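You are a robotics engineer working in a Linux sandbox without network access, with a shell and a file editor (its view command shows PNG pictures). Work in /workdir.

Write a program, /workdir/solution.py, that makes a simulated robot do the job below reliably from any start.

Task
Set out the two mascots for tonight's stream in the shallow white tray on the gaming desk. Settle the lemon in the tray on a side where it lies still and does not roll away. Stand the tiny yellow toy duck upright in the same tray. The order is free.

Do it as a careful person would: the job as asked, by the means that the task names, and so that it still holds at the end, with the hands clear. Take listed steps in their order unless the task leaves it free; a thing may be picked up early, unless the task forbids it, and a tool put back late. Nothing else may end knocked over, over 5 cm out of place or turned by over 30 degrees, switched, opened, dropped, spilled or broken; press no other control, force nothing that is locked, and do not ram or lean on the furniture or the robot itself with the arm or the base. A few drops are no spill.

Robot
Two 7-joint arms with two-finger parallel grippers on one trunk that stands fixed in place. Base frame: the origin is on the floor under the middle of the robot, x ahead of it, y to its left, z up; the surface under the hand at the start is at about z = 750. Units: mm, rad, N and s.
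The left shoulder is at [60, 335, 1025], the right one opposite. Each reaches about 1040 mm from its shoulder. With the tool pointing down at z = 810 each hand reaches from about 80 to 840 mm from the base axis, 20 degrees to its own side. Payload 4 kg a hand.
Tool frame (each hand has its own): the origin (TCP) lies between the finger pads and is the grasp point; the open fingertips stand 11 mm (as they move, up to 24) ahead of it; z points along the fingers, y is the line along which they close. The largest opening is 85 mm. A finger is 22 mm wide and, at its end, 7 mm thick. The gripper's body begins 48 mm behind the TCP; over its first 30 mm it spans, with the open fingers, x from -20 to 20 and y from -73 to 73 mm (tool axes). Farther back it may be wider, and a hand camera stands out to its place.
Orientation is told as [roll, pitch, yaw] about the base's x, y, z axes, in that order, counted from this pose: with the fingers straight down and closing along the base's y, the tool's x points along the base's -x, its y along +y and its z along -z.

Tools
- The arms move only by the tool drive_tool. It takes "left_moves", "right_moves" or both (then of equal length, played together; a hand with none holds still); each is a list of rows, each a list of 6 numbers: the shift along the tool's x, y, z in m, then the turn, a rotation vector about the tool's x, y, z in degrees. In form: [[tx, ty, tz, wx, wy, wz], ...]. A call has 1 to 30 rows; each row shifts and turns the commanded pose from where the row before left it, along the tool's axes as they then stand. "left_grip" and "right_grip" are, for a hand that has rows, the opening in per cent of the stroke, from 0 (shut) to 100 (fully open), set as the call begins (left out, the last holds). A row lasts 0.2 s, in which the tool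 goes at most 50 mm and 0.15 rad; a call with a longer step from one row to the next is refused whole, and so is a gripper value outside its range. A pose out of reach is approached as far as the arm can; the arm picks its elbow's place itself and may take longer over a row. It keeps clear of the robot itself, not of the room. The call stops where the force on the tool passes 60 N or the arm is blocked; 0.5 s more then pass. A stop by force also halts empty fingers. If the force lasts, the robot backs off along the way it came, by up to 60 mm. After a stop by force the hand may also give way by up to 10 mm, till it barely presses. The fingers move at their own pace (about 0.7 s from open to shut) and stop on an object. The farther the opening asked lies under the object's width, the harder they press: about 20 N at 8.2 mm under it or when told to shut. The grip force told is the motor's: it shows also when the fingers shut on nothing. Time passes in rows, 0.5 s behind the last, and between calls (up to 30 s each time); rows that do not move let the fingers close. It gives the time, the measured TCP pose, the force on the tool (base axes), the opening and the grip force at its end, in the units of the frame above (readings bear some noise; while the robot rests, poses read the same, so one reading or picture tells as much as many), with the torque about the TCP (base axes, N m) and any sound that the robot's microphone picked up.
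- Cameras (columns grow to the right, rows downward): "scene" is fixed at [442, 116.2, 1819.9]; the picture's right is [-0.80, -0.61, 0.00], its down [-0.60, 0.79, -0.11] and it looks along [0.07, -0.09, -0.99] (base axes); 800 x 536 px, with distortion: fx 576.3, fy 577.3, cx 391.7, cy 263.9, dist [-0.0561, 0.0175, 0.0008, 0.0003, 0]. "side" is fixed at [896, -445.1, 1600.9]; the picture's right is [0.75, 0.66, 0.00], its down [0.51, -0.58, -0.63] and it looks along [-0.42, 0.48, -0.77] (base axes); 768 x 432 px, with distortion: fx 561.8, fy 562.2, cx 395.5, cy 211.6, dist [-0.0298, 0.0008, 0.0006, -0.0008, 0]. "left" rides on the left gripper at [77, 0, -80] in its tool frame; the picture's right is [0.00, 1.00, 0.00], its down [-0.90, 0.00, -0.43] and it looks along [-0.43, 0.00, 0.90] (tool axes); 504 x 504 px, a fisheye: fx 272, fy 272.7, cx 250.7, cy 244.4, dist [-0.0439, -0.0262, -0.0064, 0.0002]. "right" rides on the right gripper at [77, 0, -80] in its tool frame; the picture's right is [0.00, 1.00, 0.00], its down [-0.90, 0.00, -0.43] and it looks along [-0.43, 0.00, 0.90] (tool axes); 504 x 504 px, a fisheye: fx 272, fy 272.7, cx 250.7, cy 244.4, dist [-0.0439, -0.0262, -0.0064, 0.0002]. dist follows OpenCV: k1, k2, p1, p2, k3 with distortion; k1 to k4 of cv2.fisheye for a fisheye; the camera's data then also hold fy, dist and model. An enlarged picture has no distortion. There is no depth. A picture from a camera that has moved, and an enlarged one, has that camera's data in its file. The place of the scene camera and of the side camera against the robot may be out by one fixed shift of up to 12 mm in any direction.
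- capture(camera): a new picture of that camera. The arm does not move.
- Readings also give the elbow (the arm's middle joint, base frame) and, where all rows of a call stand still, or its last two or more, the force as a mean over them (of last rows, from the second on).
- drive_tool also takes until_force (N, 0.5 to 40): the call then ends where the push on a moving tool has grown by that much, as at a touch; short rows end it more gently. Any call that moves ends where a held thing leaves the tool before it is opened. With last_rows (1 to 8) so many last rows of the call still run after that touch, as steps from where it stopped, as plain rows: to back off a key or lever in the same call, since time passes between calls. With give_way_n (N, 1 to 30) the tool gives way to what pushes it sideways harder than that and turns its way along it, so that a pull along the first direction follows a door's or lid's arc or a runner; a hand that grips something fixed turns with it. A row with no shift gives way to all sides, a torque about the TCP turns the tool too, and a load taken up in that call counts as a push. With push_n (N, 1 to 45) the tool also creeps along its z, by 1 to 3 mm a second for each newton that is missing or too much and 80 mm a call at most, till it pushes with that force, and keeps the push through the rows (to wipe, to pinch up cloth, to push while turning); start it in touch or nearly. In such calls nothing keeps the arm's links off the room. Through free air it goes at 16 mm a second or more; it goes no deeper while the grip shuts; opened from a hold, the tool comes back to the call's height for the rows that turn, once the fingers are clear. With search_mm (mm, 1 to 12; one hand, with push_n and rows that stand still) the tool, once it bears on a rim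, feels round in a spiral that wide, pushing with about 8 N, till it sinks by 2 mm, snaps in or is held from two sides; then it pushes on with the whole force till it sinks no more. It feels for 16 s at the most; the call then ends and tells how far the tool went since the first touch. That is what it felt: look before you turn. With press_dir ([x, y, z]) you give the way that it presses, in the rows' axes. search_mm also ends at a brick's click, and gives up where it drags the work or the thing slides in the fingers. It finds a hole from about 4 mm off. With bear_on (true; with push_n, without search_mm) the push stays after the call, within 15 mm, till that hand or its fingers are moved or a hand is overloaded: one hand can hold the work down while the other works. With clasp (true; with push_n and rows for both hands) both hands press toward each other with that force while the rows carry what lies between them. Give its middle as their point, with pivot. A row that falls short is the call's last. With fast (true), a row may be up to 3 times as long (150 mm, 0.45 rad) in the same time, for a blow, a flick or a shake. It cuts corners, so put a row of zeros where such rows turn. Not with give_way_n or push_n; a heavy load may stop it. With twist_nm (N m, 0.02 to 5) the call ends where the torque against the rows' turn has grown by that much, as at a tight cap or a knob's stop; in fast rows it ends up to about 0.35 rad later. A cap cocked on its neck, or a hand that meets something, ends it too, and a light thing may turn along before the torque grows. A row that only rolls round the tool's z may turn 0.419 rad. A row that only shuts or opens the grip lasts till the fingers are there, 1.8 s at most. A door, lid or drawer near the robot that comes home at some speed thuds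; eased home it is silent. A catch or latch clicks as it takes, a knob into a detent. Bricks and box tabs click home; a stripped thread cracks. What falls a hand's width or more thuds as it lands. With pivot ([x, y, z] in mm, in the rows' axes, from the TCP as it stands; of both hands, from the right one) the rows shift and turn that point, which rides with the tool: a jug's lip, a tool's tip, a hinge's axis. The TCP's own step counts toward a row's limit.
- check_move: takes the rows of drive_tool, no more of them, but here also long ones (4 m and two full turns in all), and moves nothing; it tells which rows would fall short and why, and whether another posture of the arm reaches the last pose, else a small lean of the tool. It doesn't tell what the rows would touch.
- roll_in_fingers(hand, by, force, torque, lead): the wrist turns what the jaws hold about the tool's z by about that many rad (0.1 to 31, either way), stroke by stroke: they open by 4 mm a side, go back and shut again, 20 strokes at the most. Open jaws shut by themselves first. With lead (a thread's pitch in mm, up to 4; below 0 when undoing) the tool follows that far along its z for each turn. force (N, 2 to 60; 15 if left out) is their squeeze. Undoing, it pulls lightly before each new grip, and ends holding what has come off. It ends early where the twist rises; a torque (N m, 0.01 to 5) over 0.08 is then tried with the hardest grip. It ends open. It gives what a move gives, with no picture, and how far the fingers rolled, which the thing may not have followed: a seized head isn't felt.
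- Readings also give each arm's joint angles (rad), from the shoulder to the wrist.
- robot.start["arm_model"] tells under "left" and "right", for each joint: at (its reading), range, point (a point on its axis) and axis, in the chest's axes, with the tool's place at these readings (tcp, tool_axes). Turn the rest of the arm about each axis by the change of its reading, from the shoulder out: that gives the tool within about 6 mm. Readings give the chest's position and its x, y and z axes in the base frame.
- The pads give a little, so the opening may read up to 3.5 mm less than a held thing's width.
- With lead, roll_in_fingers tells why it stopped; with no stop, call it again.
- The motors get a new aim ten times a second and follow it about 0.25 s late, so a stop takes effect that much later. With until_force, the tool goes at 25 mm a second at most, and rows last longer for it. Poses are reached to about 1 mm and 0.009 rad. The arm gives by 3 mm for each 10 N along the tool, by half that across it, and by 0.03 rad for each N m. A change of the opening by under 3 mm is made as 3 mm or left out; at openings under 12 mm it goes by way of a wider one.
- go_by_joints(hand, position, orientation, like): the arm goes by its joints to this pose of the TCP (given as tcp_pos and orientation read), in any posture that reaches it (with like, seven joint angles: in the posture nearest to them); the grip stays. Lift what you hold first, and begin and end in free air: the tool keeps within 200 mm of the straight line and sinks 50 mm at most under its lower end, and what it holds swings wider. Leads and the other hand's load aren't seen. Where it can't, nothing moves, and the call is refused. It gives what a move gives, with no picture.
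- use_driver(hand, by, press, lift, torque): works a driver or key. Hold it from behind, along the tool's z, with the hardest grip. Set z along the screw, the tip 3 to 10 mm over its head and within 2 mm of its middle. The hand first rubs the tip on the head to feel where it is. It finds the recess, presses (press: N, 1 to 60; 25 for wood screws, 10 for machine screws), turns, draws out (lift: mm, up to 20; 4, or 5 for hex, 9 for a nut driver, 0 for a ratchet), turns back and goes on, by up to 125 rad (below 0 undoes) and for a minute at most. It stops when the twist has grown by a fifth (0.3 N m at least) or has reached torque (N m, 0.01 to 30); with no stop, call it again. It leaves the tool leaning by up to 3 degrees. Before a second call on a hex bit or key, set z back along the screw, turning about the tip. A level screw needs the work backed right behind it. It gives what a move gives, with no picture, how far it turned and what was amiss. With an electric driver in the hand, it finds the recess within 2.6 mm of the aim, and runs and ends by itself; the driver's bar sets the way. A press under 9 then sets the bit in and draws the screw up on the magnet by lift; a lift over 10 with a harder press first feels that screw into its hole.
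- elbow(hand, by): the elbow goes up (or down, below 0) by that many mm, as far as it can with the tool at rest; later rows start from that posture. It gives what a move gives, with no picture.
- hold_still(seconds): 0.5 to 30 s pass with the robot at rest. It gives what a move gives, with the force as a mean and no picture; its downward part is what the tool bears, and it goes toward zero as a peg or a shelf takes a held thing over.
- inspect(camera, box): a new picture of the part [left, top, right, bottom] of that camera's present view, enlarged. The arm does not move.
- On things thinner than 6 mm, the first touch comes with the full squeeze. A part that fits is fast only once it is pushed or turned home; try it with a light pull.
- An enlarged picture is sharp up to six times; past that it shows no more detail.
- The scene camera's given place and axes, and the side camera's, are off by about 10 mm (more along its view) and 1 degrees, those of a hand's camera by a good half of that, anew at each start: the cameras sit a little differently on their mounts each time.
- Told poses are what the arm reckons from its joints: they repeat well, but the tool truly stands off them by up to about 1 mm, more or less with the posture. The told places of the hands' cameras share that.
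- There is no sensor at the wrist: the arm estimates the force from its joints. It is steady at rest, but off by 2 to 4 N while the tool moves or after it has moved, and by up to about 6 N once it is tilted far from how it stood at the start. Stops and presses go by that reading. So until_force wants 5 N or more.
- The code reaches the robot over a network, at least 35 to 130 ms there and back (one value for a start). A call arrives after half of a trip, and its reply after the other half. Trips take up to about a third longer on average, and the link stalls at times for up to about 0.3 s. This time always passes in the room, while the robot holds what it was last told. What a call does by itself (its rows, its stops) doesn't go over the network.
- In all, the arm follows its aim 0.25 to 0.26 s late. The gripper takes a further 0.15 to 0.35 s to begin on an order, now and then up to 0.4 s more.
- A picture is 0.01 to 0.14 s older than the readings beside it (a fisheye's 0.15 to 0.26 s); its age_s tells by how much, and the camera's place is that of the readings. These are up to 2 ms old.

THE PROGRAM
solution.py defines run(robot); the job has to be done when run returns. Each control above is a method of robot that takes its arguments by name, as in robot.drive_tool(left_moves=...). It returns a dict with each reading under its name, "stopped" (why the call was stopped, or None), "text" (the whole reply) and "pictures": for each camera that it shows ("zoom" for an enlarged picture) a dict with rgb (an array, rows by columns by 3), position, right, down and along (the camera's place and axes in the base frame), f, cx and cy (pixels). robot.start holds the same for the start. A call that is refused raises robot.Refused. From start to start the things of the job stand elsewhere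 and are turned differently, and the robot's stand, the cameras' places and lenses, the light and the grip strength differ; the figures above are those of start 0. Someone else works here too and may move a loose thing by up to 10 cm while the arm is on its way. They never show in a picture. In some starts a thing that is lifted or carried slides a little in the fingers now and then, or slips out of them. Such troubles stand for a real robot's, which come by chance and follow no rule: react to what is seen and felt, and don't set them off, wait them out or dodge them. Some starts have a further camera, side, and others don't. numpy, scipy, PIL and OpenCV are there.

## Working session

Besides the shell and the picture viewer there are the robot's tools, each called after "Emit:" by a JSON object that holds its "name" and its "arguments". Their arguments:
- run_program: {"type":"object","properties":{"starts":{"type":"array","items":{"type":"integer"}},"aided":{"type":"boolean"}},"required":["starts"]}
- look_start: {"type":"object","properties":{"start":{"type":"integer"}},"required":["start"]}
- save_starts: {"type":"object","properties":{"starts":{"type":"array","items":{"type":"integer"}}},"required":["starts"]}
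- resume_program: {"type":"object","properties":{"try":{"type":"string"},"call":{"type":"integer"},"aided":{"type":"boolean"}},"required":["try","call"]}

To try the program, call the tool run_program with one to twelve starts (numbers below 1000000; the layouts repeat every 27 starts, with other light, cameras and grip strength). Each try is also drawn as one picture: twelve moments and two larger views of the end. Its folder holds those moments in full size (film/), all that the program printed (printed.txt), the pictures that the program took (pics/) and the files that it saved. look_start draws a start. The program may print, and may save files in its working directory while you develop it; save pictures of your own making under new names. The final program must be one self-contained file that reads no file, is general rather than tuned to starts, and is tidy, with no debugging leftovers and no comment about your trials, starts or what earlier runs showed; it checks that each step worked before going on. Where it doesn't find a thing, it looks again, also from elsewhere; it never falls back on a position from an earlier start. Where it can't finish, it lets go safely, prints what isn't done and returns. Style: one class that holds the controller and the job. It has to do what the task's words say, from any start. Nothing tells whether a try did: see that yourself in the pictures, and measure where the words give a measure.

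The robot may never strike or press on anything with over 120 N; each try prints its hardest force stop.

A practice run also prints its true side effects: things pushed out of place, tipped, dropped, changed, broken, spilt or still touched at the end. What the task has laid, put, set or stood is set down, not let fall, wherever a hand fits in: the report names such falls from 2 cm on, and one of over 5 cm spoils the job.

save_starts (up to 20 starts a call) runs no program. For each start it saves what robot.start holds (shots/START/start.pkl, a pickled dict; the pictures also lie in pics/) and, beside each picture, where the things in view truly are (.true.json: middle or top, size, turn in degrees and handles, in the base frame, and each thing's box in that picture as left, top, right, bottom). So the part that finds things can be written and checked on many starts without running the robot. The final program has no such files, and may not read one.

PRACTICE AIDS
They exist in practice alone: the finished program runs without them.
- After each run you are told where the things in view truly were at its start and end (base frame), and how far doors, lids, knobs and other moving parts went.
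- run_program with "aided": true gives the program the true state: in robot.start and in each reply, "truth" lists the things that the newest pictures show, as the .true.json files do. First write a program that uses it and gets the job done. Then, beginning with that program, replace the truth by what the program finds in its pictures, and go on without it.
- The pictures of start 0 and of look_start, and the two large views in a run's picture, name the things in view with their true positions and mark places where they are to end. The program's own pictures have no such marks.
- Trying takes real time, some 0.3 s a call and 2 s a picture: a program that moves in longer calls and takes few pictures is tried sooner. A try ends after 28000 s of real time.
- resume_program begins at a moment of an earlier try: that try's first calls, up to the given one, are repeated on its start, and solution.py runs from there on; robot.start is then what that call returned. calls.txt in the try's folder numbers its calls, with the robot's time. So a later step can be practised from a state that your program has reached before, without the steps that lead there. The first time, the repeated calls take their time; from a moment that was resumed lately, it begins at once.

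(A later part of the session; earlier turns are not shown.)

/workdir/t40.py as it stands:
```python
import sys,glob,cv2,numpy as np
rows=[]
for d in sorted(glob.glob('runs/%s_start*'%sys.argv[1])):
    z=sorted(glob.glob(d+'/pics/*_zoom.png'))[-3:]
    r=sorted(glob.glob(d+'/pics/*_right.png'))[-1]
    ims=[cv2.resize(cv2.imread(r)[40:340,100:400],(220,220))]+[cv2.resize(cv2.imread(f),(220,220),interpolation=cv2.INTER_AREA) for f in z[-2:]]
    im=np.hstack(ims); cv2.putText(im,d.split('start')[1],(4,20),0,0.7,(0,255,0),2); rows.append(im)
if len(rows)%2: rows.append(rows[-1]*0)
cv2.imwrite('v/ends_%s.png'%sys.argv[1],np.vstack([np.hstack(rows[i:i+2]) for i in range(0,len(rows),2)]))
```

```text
truly, at the end (base frame, mm): lemon middle [360.0, -110.0, 781.0], turned 4.0 degrees; badge blanks tray top [390.0, -110.0, 753.0], turned -90.0 degrees; toy duck middle [435.0, -110.0, 766.0], turned -76.0 degrees; stream pad booth key middle [448.0, 121.0, 772.0], slid to -0.0 (shut 0.0, open 3.0); stream pad break key middle [446.0, 95.0, 772.0], slid to -0.0 (shut 0.0, open 3.0); stream pad cam two key middle [422.0, 123.0, 772.0], slid to -0.0 (shut 0.0, open 3.0); stream pad chat key middle [420.0, 97.0, 772.0], slid to -0.0 (shut 0.0, open 3.0); stream pad desk key middle [450.0, 148.0, 772.0], slid to -0.0 (shut 0.0, open 3.0); stream pad end key middle [444.0, 68.0, 772.0], slid to -0.0 (shut 0.0, open 3.0); stream pad cam one key middle [424.0, 149.0, 772.0], slid to -0.0 (shut 0.0, open 3.0); stream pad ads key middle [418.0, 70.0, 772.0], slid to -0.0 (shut 0.0, open 3.0); wireless mouse middle [427.0, -535.0, 773.0], turned -115.0 degrees; stream pad intro key middle [452.0, 174.0, 772.0], slid to -0.0 (shut 0.0, open 3.0); stream pad clip key middle [426.0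, 176.0, 772.0], slid to -0.0 (shut 0.0, open 3.0); stream pad live key middle [454.0, 200.0, 772.0], slid to -0.0 (shut 0.0, open 3.0); stream key pad middle [408.0, 138.0, 758.0], turned -94.0 degrees
truly, parts that move: monitor mono key slides from 0 (shut) to 3 (open) mm: -0 at the start, -0 to -0 on the way, -0 at the end; headphone level knob turns from 0 (shut) to 270 (open) degrees: 40 at the start, 40 to 40 on the way, 40 at the end; stream pad booth key slides from 0 (shut) to 3 (open) mm: -0 at the start, -0 to -0 on the way, -0 at the end; stream pad desk key slides from 0 (shut) to 3 (open) mm: -0 at the start, -0 to -0 on the way, -0 at the end; stream pad break key slides from 0 (shut) to 3 (open) mm: -0 at the start, -0 to -0 on the way, -0 at the end; stream pad intro key slides from 0 (shut) to 3 (open) mm: -0 at the start, -0 to -0 on the way, -0 at the end; monitor volume knob turns from 0 (shut) to 270 (open) degrees: 90 at the start, 90 to 90 on the way, 90 at the end; stream pad end key slides from 0 (shut) to 3 (open) mm: -0 at the start, -0 to -0 on the way, -0 at the end
The duck stands in the tray.
The lemon lies still in the tray.

start 136: the program ran to its end; ended at 141 s after 108 calls; force stops 0; side effects: none; picture: runs/032_start136/film.png
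truly, at the start (base frame, mm): lemon middle [447.0, -328.0, 778.0], turned 65.0 degrees; badge blanks tray top [390.0, -110.0, 753.0], turned -90.0 degrees; toy duck middle [771.0, 346.0, 862.0], turned -34.0 degrees; monitor mono key middle [585.0, 194.0, 790.0], slid to -0.0 (shut 0.0, open 3.0); headphone level knob middle [644.0, 201.0, 808.0], turned to 40.0 degrees (shut 0.0, open 270.0); stream pad desk key middle [450.0, 148.0, 772.0], slid to -0.0 (shut 0.0, open 3.0); stream pad booth key middle [448.0, 121.0, 772.0], slid to -0.0 (shut 0.0, open 3.0); monitor volume knob middle [604.0, 262.0, 803.0], turned to 90.0 degrees (shut 0.0, open 270.0); stream pad intro key middle [452.0, 174.0, 772.0], slid to -0.0 (shut 0.0, open 3.0); stream pad break key middle [446.0, 95.0, 772.0], slid to -0.0 (shut 0.0, open 3.0); stream pad live key middle [454.0, 200.0, 772.0], slid to -0.0 (shut 0.0, open 3.0); stream pad cam one key middle [424.0, 149.0, 772.0], slid to -0.0 (shut 0.0, open 3.0); stream pad cam two key middle [422.0, 123.0, 772.0], slid to -0.0 (shut 0.0, open 3.0); stream pad end key middle [444.0, 68.0, 772.0], slid to -0.0 (shut 0.0, open 3.0); stream pad clip key middle [426.0, 176.0, 772.0], slid to -0.0 (shut 0.0, open 3.0); stream pad chat key middle [420.0, 97.0, 772.0], slid to -0.0 (shut 0.0, open 3.0)
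truly, at the end (base frame, mm): lemon middle [364.0, -112.0, 781.0], turned 6.0 degrees; badge blanks tray top [390.0, -110.0, 753.0], turned -90.0 degrees; toy duck middle [431.0, -111.0, 766.0], turned -84.0 degrees; stream pad booth key middle [448.0, 121.0, 772.0], slid to -0.0 (shut 0.0, open 3.0); stream pad break key middle [446.0, 95.0, 772.0], slid to -0.0 (shut 0.0, open 3.0); stream pad cam two key middle [422.0, 123.0, 772.0], slid to -0.0 (shut 0.0, open 3.0); stream pad chat key middle [420.0, 97.0, 772.0], slid to -0.0 (shut 0.0, open 3.0); stream pad desk key middle [450.0, 148.0, 772.0], slid to -0.0 (shut 0.0, open 3.0); stream pad end key middle [444.0, 68.0, 772.0], slid to -0.0 (shut 0.0, open 3.0); stream pad cam one key middle [424.0, 149.0, 772.0], slid to -0.0 (shut 0.0, open 3.0); stream pad ads key middle [418.0, 70.0, 772.0], slid to -0.0 (shut 0.0, open 3.0); wireless mouse middle [427.0, -535.0, 773.0], turned -115.0 degrees; stream pad intro key middle [452.0, 174.0, 772.0], slid to -0.0 (shut 0.0, open 3.0); stream pad clip key middle [426.0, 176.0, 772.0], slid to -0.0 (shut 0.0, open 3.0); stream pad live key middle [454.0, 200.0, 772.0], slid to -0.0 (shut 0.0, open 3.0); stream key pad middle [408.0, 138.0, 758.0], turned -94.0 degrees
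truly, parts that move: monitor mono key slides from 0 (shut) to 3 (open) mm: -0 at the start, -0 to -0 on the way, -0 at the end; headphone level knob turns from 0 (shut) to 270 (open) degrees: 40 at the start, 40 to 40 on the way, 40 at the end; stream pad desk key slides from 0 (shut) to 3 (open) mm: -0 at the start, -0 to -0 on the way, -0 at the end; stream pad booth key slides from 0 (shut) to 3 (open) mm: -0 at the start, -0 to -0 on the way, -0 at the end; monitor volume knob turns from 0 (shut) to 270 (open) degrees: 90 at the start, 90 to 90 on the way, 90 at the end; stream pad intro key slides from 0 (shut) to 3 (open) mm: -0 at the start, -0 to -0 on the way, -0 at the end; stream pad break key slides from 0 (shut) to 3 (open) mm: -0 at the start, -0 to -0 on the way, -0 at the end; stream pad live key slides from 0 (shut) to 3 (open) mm: -0 at the start, -0 to -0 on the way, -0 at the end
The duck stands in the tray.
The lemon lies still in the tray.

start 137: the program ran to its end; ended at 157 s after 111 calls; force stops 0; side effects: none; picture: runs/032_start137/film.png
truly, at the start (base frame, mm): lemon middle [405.0, -450.0, 778.0], turned 145.0 degrees; badge blanks tray top [340.0, -160.0, 753.0], turned -90.0 degrees; toy duck middle [743.0, 256.0, 862.0], turned 72.0 degrees; headphone level knob middle [594.0, 151.0, 808.0], turned to 40.0 degrees (shut 0.0, open 270.0); monitor mono key middle [535.0, 144.0, 790.0], slid to -0.0 (shut 0.0, open 3.0); monitor volume knob middle [554.0, 212.0, 803.0], turned to 90.0 degrees (shut 0.0, open 270.0); midi keyboard c sharp three key middle [533.0, -381.0, 783.0], turned to -0.0 degrees (shut 0.0, open 4.0); midi keyboard d sharp three key middle [533.0, -400.0, 783.0], turned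 to -0.0 degrees (shut 0.0, open 4.0); midi keyboard d three key middle [507.0, -390.0, 777.0], turned to -0.0 degrees (shut 0.0, open 4.0); midi keyboard c three key middle [512.0, -369.0, 777.0], turned to -0.0 degrees (shut 0.0, open 4.0); midi keyboard e three key middle [512.0, -411.0, 777.0], turned to -0.0 degrees (shut 0.0, open 4.0); midi keyboard f sharp three key middle [533.0, -439.0, 783.0], turned to -0.0 degrees (shut 0.0, open 4.0); midi keyboard f three key middle [512.0, -428.0, 777.0], turned to -0.0 degrees (shut 0.0, open 4.0); midi keyboard g sharp three key middle [533.0, -459.0, 783.0], turned to -0.0 degrees (shut 0.0, open 4.0); midi keyboard g three key middle [507.0, -449.0, 777.0], turned to -0.0 degrees (shut 0.0, open 4.0); midi keyboard tone knob middle [617.0, -382.0, 797.0], turned to 0.0 degrees (shut 0.0, open 270.0)
truly, at the end (base frame, mm): lemon middle [310.0, -162.0, 781.0], turned -176.0 degrees; badge blanks tray top [340.0, -160.0, 753.0], turned -90.0 degrees; toy duck middle [385.0, -162.0, 766.0], turned 31.0 degrees; midi keyboard g three key middle [507.0, -449.0, 777.0], turned to -0.0 degrees (shut 0.0, open 4.0); midi keyboard a three key middle [507.0, -469.0, 777.0], turned to -0.0 degrees (shut 0.0, open 4.0); monitor mono key middle [535.0, 144.0, 790.0], slid to -0.0 (shut 0.0, open 3.0); midi keyboard f three key middle [512.0, -428.0, 777.0], turned to -0.0 degrees (shut 0.0, open 4.0); midi keyboard g sharp three key middle [533.0, -459.0, 783.0], turned to -0.0 degrees (shut 0.0, open 4.0); midi keyboard f sharp three key middle [533.0, -439.0, 783.0], turned to -0.0 degrees (shut 0.0, open 4.0); midi keyboard b three key middle [512.0, -490.0, 777.0], turned to -0.0 degrees (shut 0.0, open 4.0); midi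 keyboard e three key middle [512.0, -411.0, 777.0], turned to -0.0 degrees (shut 0.0, open 4.0); midi keyboard a sharp three key middle [533.0, -479.0, 783.0], turned to -0.0 degrees (shut 0.0, open 4.0); midi keyboard d three key middle [507.0, -390.0, 777.0], turned to -0.0 degrees (shut 0.0, open 4.0); midi keyboard c four key middle [512.0, -507.0, 777.0], turned to -0.0 degrees (shut 0.0, open 4.0); stream pad intro key middle [402.0, 124.0, 772.0], slid to -0.0 (shut 0.0, open 3.0); stream pad desk key middle [400.0, 98.0, 772.0], slid to -0.0 (shut 0.0, open 3.0)
truly, parts that move: headphone level knob turns from 0 (shut) to 270 (open) degrees: 40 at the start, 40 to 40 on the way, 40 at the end; monitor mono key slides from 0 (shut) to 3 (open) mm: -0 at the start, -0 to -0 on the way, -0 at the end; monitor volume knob turns from 0 (shut) to 270 (open) degrees: 90 at the start, 90 to 90 on the way, 90 at the end; midi keyboard c sharp three key turns from 0 (shut) to 4 (open) degrees: -0 at the start, -0 to -0 on the way, -0 at the end; midi keyboard d sharp three key turns from 0 (shut) to 4 (open) degrees: -0 at the start, -0 to -0 on the way, -0 at the end; midi keyboard d three key turns from 0 (shut) to 4 (open) degrees: -0 at the start, -0 to -0 on the way, -0 at the end; midi keyboard c three key turns from 0 (shut) to 4 (open) degrees: -0 at the start, -0 to -0 on the way, -0 at the end; midi keyboard e three key turns from 0 (shut) to 4 (open) degrees: -0 at the start, -0 to -0 on the way, -0 at the end
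The duck stands in the tray.
The lemon lies still in the tray.

start 138: the program ran to its end; ended at 125 s after 109 calls; force stops 0; side effects: none; picture: runs/032_start138/film.png
truly, at the start (base frame, mm): lemon middle [312.0, -234.0, 778.0], turned -66.0 degrees; badge blanks tray top [340.0, -110.0, 753.0], turned -90.0 degrees; toy duck middle [701.0, 316.0, 862.0], turned 170.0 degrees; stream pad booth key middle [398.0, 121.0, 772.0], slid to -0.0 (shut 0.0, open 3.0); stream pad desk key middle [400.0, 148.0, 772.0], slid to -0.0 (shut 0.0, open 3.0); stream pad break key middle [396.0, 95.0, 772.0], slid to -0.0 (shut 0.0, open 3.0); monitor mono key middle [535.0, 194.0, 790.0], slid to -0.0 (shut 0.0, open 3.0); stream pad intro key middle [402.0, 174.0, 772.0], slid to -0.0 (shut 0.0, open 3.0); stream pad cam two key middle [372.0, 123.0, 772.0], slid to -0.0 (shut 0.0, open 3.0); stream pad cam one key middle [374.0, 149.0, 772.0], slid to -0.0 (shut 0.0, open 3.0); stream pad end key middle [394.0, 68.0, 772.0], slid to -0.0 (shut 0.0, open 3.0); stream pad chat key middle [370.0, 97.0, 772.0], slid to -0.0 (shut 0.0, open 3.0); stream pad clip key middle [376.0, 176.0, 772.0], slid to -0.0 (shut 0.0, open 3.0); stream pad live key middle [404.0, 200.0, 772.0], slid to -0.0 (shut 0.0, open 3.0); stream pad ads key middle [368.0, 70.0, 772.0], slid to -0.0 (shut 0.0, open 3.0); headphone level knob middle [594.0, 201.0, 808.0], turned to 40.0 degrees (shut 0.0, open 270.0)
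truly, at the end (base frame, mm): lemon middle [314.0, -112.0, 781.0], turned 1.0 degrees; badge blanks tray top [340.0, -110.0, 753.0], turned -90.0 degrees; toy duck middle [385.0, -110.0, 766.0], turned 95.0 degrees; midi keyboard d four key middle [507.0, -478.0, 777.0], turned to -0.0 degrees (shut 0.0, open 4.0); midi keyboard c four key middle [512.0, -457.0, 777.0], turned to -0.0 degrees (shut 0.0, open 4.0); midi keyboard b three key middle [512.0, -440.0, 777.0], turned to -0.0 degrees (shut 0.0, open 4.0); midi keyboard a three key middle [507.0, -419.0, 777.0], turned to -0.0 degrees (shut 0.0, open 4.0); midi keyboard c sharp four key middle [533.0, -468.0, 783.0], turned to -0.0 degrees (shut 0.0, open 4.0); midi keyboard a sharp three key middle [533.0, -429.0, 783.0], turned to -0.0 degrees (shut 0.0, open 4.0); midi keyboard g three key middle [507.0, -399.0, 777.0], turned to -0.0 degrees (shut 0.0, open 4.0); midi keyboard e four key middle [512.0, -499.0, 777.0], turned to -0.0 degrees (shut 0.0, open 4.0); midi keyboard d sharp four key middle [533.0, -488.0, 783.0], turned to -0.0 degrees (shut 0.0, open 4.0); midi keyboard g sharp three key middle [533.0, -409.0, 783.0], turned to -0.0 degrees (shut 0.0, open 4.0); stream pad booth key middle [398.0, 121.0, 772.0], slid to -0.0 (shut 0.0, open 3.0); midi keyboard f four key middle [512.0, -516.0, 777.0], turned to -0.0 degrees (shut 0.0, open 4.0); stream pad break key middle [396.0, 95.0, 772.0], slid to -0.0 (shut 0.0, open 3.0)
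truly, parts that move: stream pad booth key slides from 0 (shut) to 3 (open) mm: -0 at the start, -0 to -0 on the way, -0 at the end; stream pad desk key slides from 0 (shut) to 3 (open) mm: -0 at the start, -0 to -0 on the way, -0 at the end; stream pad break key slides from 0 (shut) to 3 (open) mm: -0 at the start, -0 to -0 on the way, -0 at the end; monitor mono key slides from 0 (shut) to 3 (open) mm: -0 at the start, -0 to -0 on the way, -0 at the end; stream pad intro key slides from 0 (shut) to 3 (open) mm: -0 at the start, -0 to -0 on the way, -0 at the end; stream pad cam two key slides from 0 (shut) to 3 (open) mm: -0 at the start, -0 to -0 on the way, -0 at the end; stream pad cam one key slides from 0 (shut) to 3 (open) mm: -0 at the start, -0 to -0 on the way, -0 at the end; stream pad end key slides from 0 (shut) to 3 (open) mm: -0 at the start, -0 to -0 on the way, -0 at the end
The duck stands in the tray.
The lemon lies still in the tray.

start 139: the program ran to its end; ended at 163 s after 111 calls; force stops 0; side effects: none; picture: runs/032_start139/film.png
truly, at the start (base frame, mm): lemon middle [351.0, -408.0, 778.0], turned 164.0 degrees; badge blanks tray top [390.0, -210.0, 753.0], turned -90.0 degrees; toy duck middle [751.0, 251.0, 862.0], turned -3.0 degrees; midi keyboard c three key middle [562.0, -420.0, 777.0], turned to -0.0 degrees (shut 0.0, open 4.0); midi keyboard c sharp three key middle [583.0, -431.0, 783.0], turned to -0.0 degrees (shut 0.0, open 4.0); midi keyboard d three key middle [557.0, -441.0, 777.0], turned to -0.0 degrees (shut 0.0, open 4.0); midi keyboard d sharp three key middle [583.0, -450.0, 783.0], turned to -0.0 degrees (shut 0.0, open 4.0); midi keyboard e three key middle [562.0, -461.0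, 777.0], turned to -0.0 degrees (shut 0.0, open 4.0); desk microphone middle [478.0, 305.0, 947.0], turned -28.0 degrees; midi keyboard f three key middle [562.0, -478.0, 777.0], turned to -0.0 degrees (shut 0.0, open 4.0); midi keyboard f sharp three key middle [583.0, -490.0, 783.0], turned to -0.0 degrees (shut 0.0, open 4.0); midi keyboard g three key middle [557.0, -499.0, 777.0], turned to -0.0 degrees (shut 0.0, open 4.0); midi keyboard tone knob middle [667.0, -432.0, 797.0], turned to 0.0 degrees (shut 0.0, open 270.0); laptop save key middle [652.0, -282.0, 774.0], slid to -0.0 (shut 0.0, open 3.0); midi keyboard g sharp three key middle [583.0, -509.0, 783.0], turned to -0.0 degrees (shut 0.0, open 4.0); midi keyboard a three key middle [557.0, -519.0, 777.0], turned to -0.0 degrees (shut 0.0, open 4.0)
truly, at the end (base frame, mm): lemon middle [359.0, -211.0, 781.0], turned -177.0 degrees; badge blanks tray top [390.0, -210.0, 753.0], turned -90.0 degrees; toy duck middle [433.0, -210.0, 766.0], turned -81.0 degrees; desk microphone middle [478.0, 305.0, 947.0], turned -28.0 degrees; smoked glass jar middle [408.0, 180.0, 800.0], turned -90.0 degrees; stream pad live key middle [454.0, 100.0, 772.0], slid to -0.0 (shut 0.0, open 3.0); stream pad mute key middle [428.0, 102.0, 772.0], slid to -0.0 (shut 0.0, open 3.0); stream pad intro key middle [452.0, 74.0, 772.0], slid to -0.0 (shut 0.0, open 3.0); stream pad clip key middle [426.0, 76.0, 772.0], slid to -0.0 (shut 0.0, open 3.0); stream pad desk key middle [450.0, 48.0, 772.0], slid to -0.0 (shut 0.0, open 3.0); stream pad cam one key middle [424.0, 49.0, 772.0], slid to -0.0 (shut 0.0, open 3.0); stream pad booth key middle [448.0, 21.0, 772.0], slid to -0.0 (shut 0.0, open 3.0); stream pad cam two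 key middle [422.0, 23.0, 772.0], slid to -0.0 (shut 0.0, open 3.0); midi keyboard d three key middle [557.0, -441.0, 777.0], turned to -0.0 degrees (shut 0.0, open 4.0); monitor mono key middle [585.0, 94.0, 790.0], slid to -0.0 (shut 0.0, open 3.0); midi keyboard e three key middle [562.0, -461.0, 777.0], turned to -0.0 degrees (shut 0.0, open 4.0)
truly, parts that move: midi keyboard c three key turns from 0 (shut) to 4 (open) degrees: -0 at the start, -0 to -0 on the way, -0 at the end; midi keyboard c sharp three key turns from 0 (shut) to 4 (open) degrees: -0 at the start, -0 to -0 on the way, -0 at the end; midi keyboard d three key turns from 0 (shut) to 4 (open) degrees: -0 at the start, -0 to -0 on the way, -0 at the end; midi keyboard d sharp three key turns from 0 (shut) to 4 (open) degrees: -0 at the start, -0 to -0 on the way, -0 at the end; midi keyboard e three key turns from 0 (shut) to 4 (open) degrees: -0 at the start, -0 to -0 on the way, -0 at the end; midi keyboard f three key turns from 0 (shut) to 4 (open) degrees: -0 at the start, -0 to -0 on the way, -0 at the end; midi keyboard f sharp three key turns from 0 (shut) to 4 (open) degrees: -0 at the start, -0 to -0 on the way, -0 at the end; midi keyboard g three key turns from 0 (shut) to 4 (open) degrees: -0 at the start, -0 to -0 on the way, -0 at the end
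The duck stands in the tray.
The lemon lies still in the tray.
```

```bash
cd /workdir && python t40.py 032; cmp solution.py final_v6.py && cmp solution.py runs/032_start139/solution.py && echo same; grep -nE 'open\(|pickle|truth|imwrite|imread|np\.load|start [0-9]' solution.py; cut -c1-150 runs/032_start130/calls.txt | sed -n 36,100p | tr '\n' ';'; echo; for s in 120 125 135; do echo $s; cut -c1-150 runs/03?_start$s/calls.txt | awk '{printf "%s ", substr($4,1,4)}'; echo; done
```

```text
same
36 44.8 s drive_tool;37 48.1 s drive_tool;38 48.9 s drive_tool;39 50.2 s drive_tool;40 51.0 s drive_tool;41 52.0 s go_by_joints;42 53.1 s go_by_joints;43 54.3 s go_by_joints;44 55.5 s go_by_joints;45 57.0 s go_by_joints;46 59.0 s go_by_joints;47 60.9 s go_by_joints;48 61.9 s go_by_joints;49 63.5 s go_by_joints;50 63.5 s capture;51 63.6 s inspect;52 65.2 s go_by_joints;53 66.4 s drive_tool;54 67.2 s drive_tool;55 68.3 s drive_tool;56 70.1 s drive_tool;57 72.1 s hold_still;58 73.5 s drive_tool;59 75.5 s go_by_joints;60 77.5 s go_by_joints;61 77.5 s capture;62 78.1 s capture;63 78.2 s inspect;64 78.8 s inspect;65 80.3 s go_by_joints;66 80.4 s capture;67 80.4 s inspect;68 85.0 s drive_tool;69 88.0 s go_by_joints;70 89.2 s drive_tool;71 90.6 s drive_tool;72 90.6 s capture;73 90.7 s inspect;74 93.0 s drive_tool;75 93.0 s capture;76 93.1 s inspect;77 94.9 s drive_tool;78 95.0 s capture;79 95.0 s inspect;80 95.9 s drive_tool;81 98.8 s drive_tool;82 99.6 s drive_tool;83 100.8 s drive_tool;84 101.9 s drive_tool;85 104.0 s go_by_joints;86 104.1 s capture;87 104.1 s inspect;88 105.0 s go_by_joints;89 105.9 s drive_tool;90 109.0 s drive_tool;91 109.8 s drive_tool;92 111.0 s drive_tool;93 112.7 s drive_tool;94 114.8 s hold_still;95 116.1 s drive_tool;96 117.8 s go_by_joints;97 117.9 s capture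;98 118.5 s capture;99 118.6 s inspect;100 121.6 s go_by_joints;
120
go_b go_b capt go_b capt go_b driv driv hold capt insp driv go_b capt capt insp go_b go_b capt insp go_b driv capt insp insp go_b driv capt insp driv capt insp driv capt insp driv driv driv driv driv go_b go_b go_b go_b go_b go_b go_b go_b go_b capt insp go_b driv driv driv driv driv hold driv go_b go_b capt capt insp go_b go_b go_b driv driv hold capt insp driv go_b capt capt insp go_b capt insp go_b driv capt insp insp driv capt insp driv capt insp driv driv driv driv driv driv driv driv driv driv driv go_b go_b go_b go_b capt capt insp hold capt insp capt insp go_b go_b 
125
go_b go_b capt go_b capt go_b driv driv hold capt insp driv go_b capt capt insp capt insp go_b go_b capt insp go_b driv capt insp driv capt insp insp driv go_b driv capt insp driv capt insp driv capt insp driv driv driv driv driv go_b go_b go_b go_b go_b go_b go_b go_b go_b capt insp go_b driv driv driv driv driv hold driv go_b go_b capt capt insp go_b go_b go_b driv driv hold capt insp driv go_b capt capt insp go_b capt insp go_b driv capt insp driv capt insp driv capt insp driv driv driv driv driv driv driv driv driv driv driv go_b capt capt insp hold capt insp capt insp go_b go_b 
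135
go_b go_b capt go_b capt go_b driv driv hold capt insp driv go_b capt capt insp capt insp insp go_b go_b capt insp insp go_b driv capt insp driv capt insp insp driv go_b driv capt insp driv capt insp driv capt insp driv hold hold hold driv driv driv driv go_b go_b go_b go_b go_b go_b go_b go_b go_b capt insp go_b driv driv driv driv driv hold driv go_b go_b capt capt insp go_b go_b go_b driv driv hold capt insp driv go_b capt capt insp go_b capt insp go_b driv capt insp driv capt insp driv capt insp driv driv driv driv driv driv driv driv driv driv driv driv go_b capt capt insp hold capt insp capt insp go_b go_b 
```

View /workdir/v/ends_032.png

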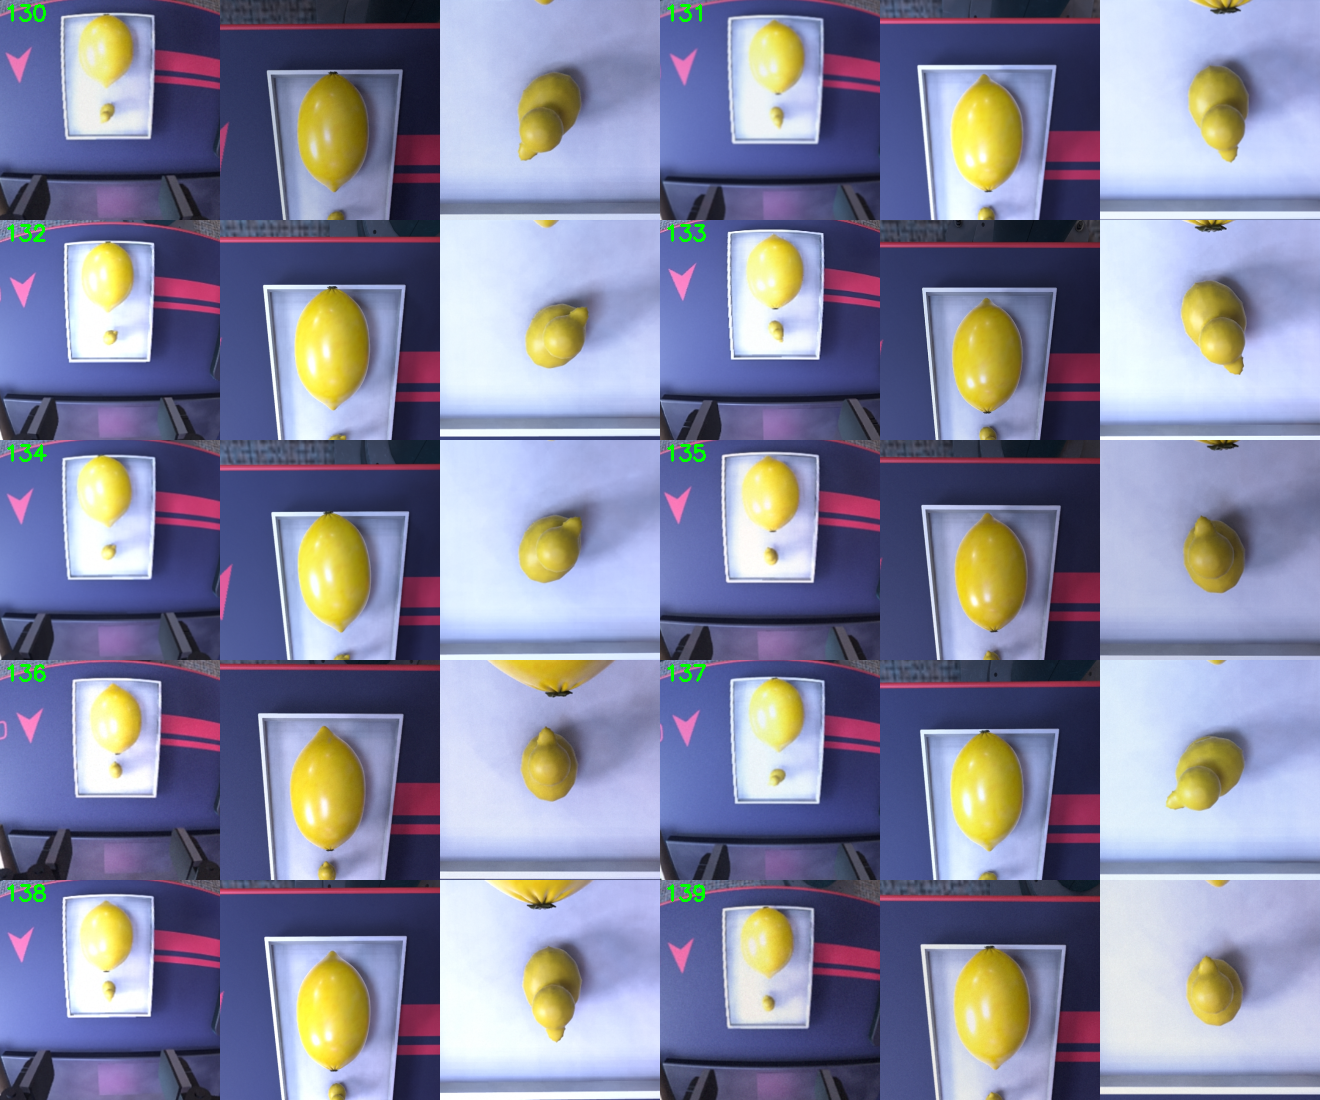

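View /workdir/runs/032_start130/film.png

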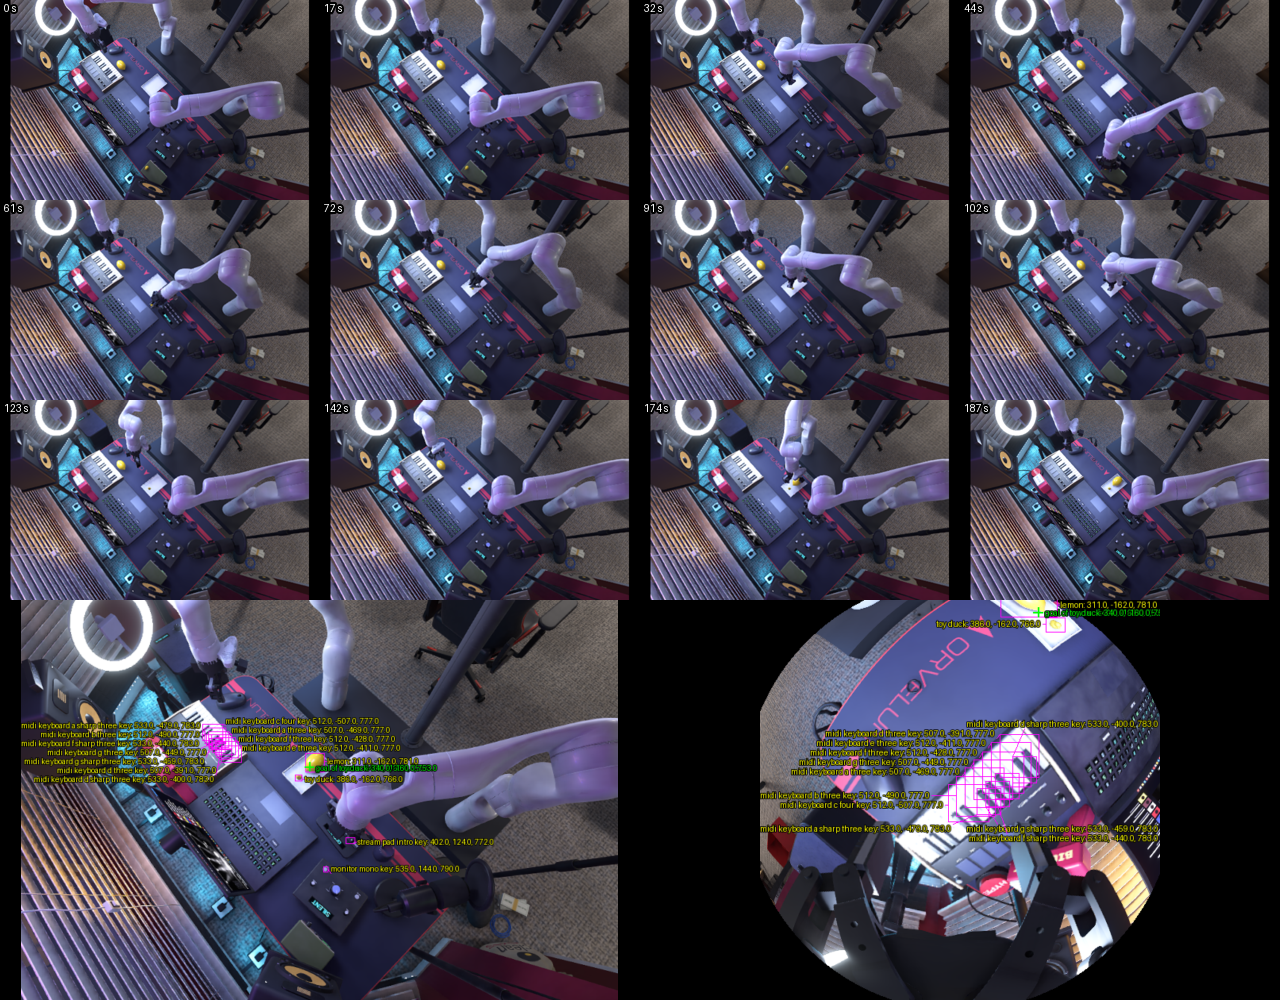

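```bash
cd /workdir && python - <<'E'
import glob,cv2,numpy as np
fs=[f for f in sorted(glob.glob('runs/032_start130/pics/*.png')) if 55<=int(f.split('/')[-1][:3])<=82 and ('zoom' in f or 'left' in f)][:12]
ims=[]
for f in fs:
    im=cv2.resize(cv2.imread(f),(200,200),interpolation=cv2.INTER_AREA); cv2.putText(im,f.split('/')[-1][:-4],(3,15),0,0.5,(0,200,0),2); ims.append(im)
while len(ims)%6: ims.append(ims[0]*0)
cv2.imwrite('v/s130.png',np.vstack([np.hstack(ims[i:i+6]) for i in range(0,len(ims),6)]))
E
```

```text
(no output)
```

View /workdir/v/s130.png

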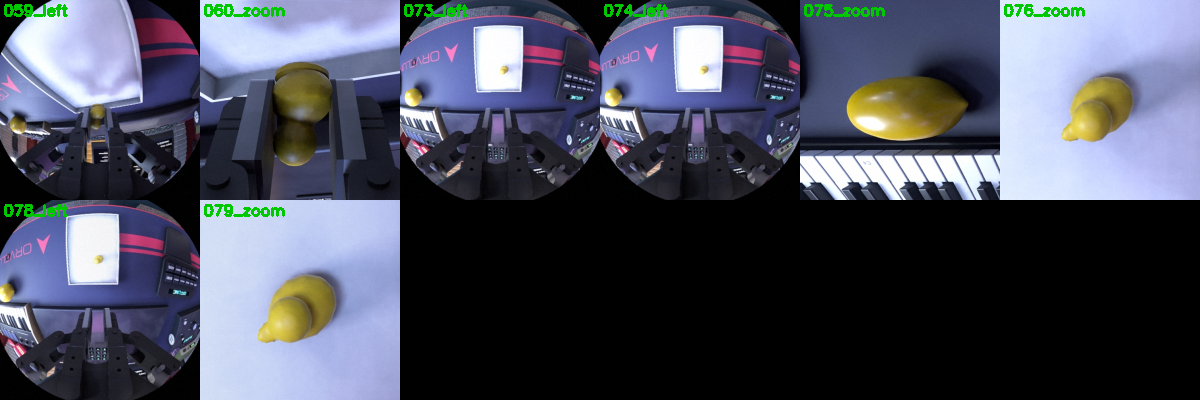

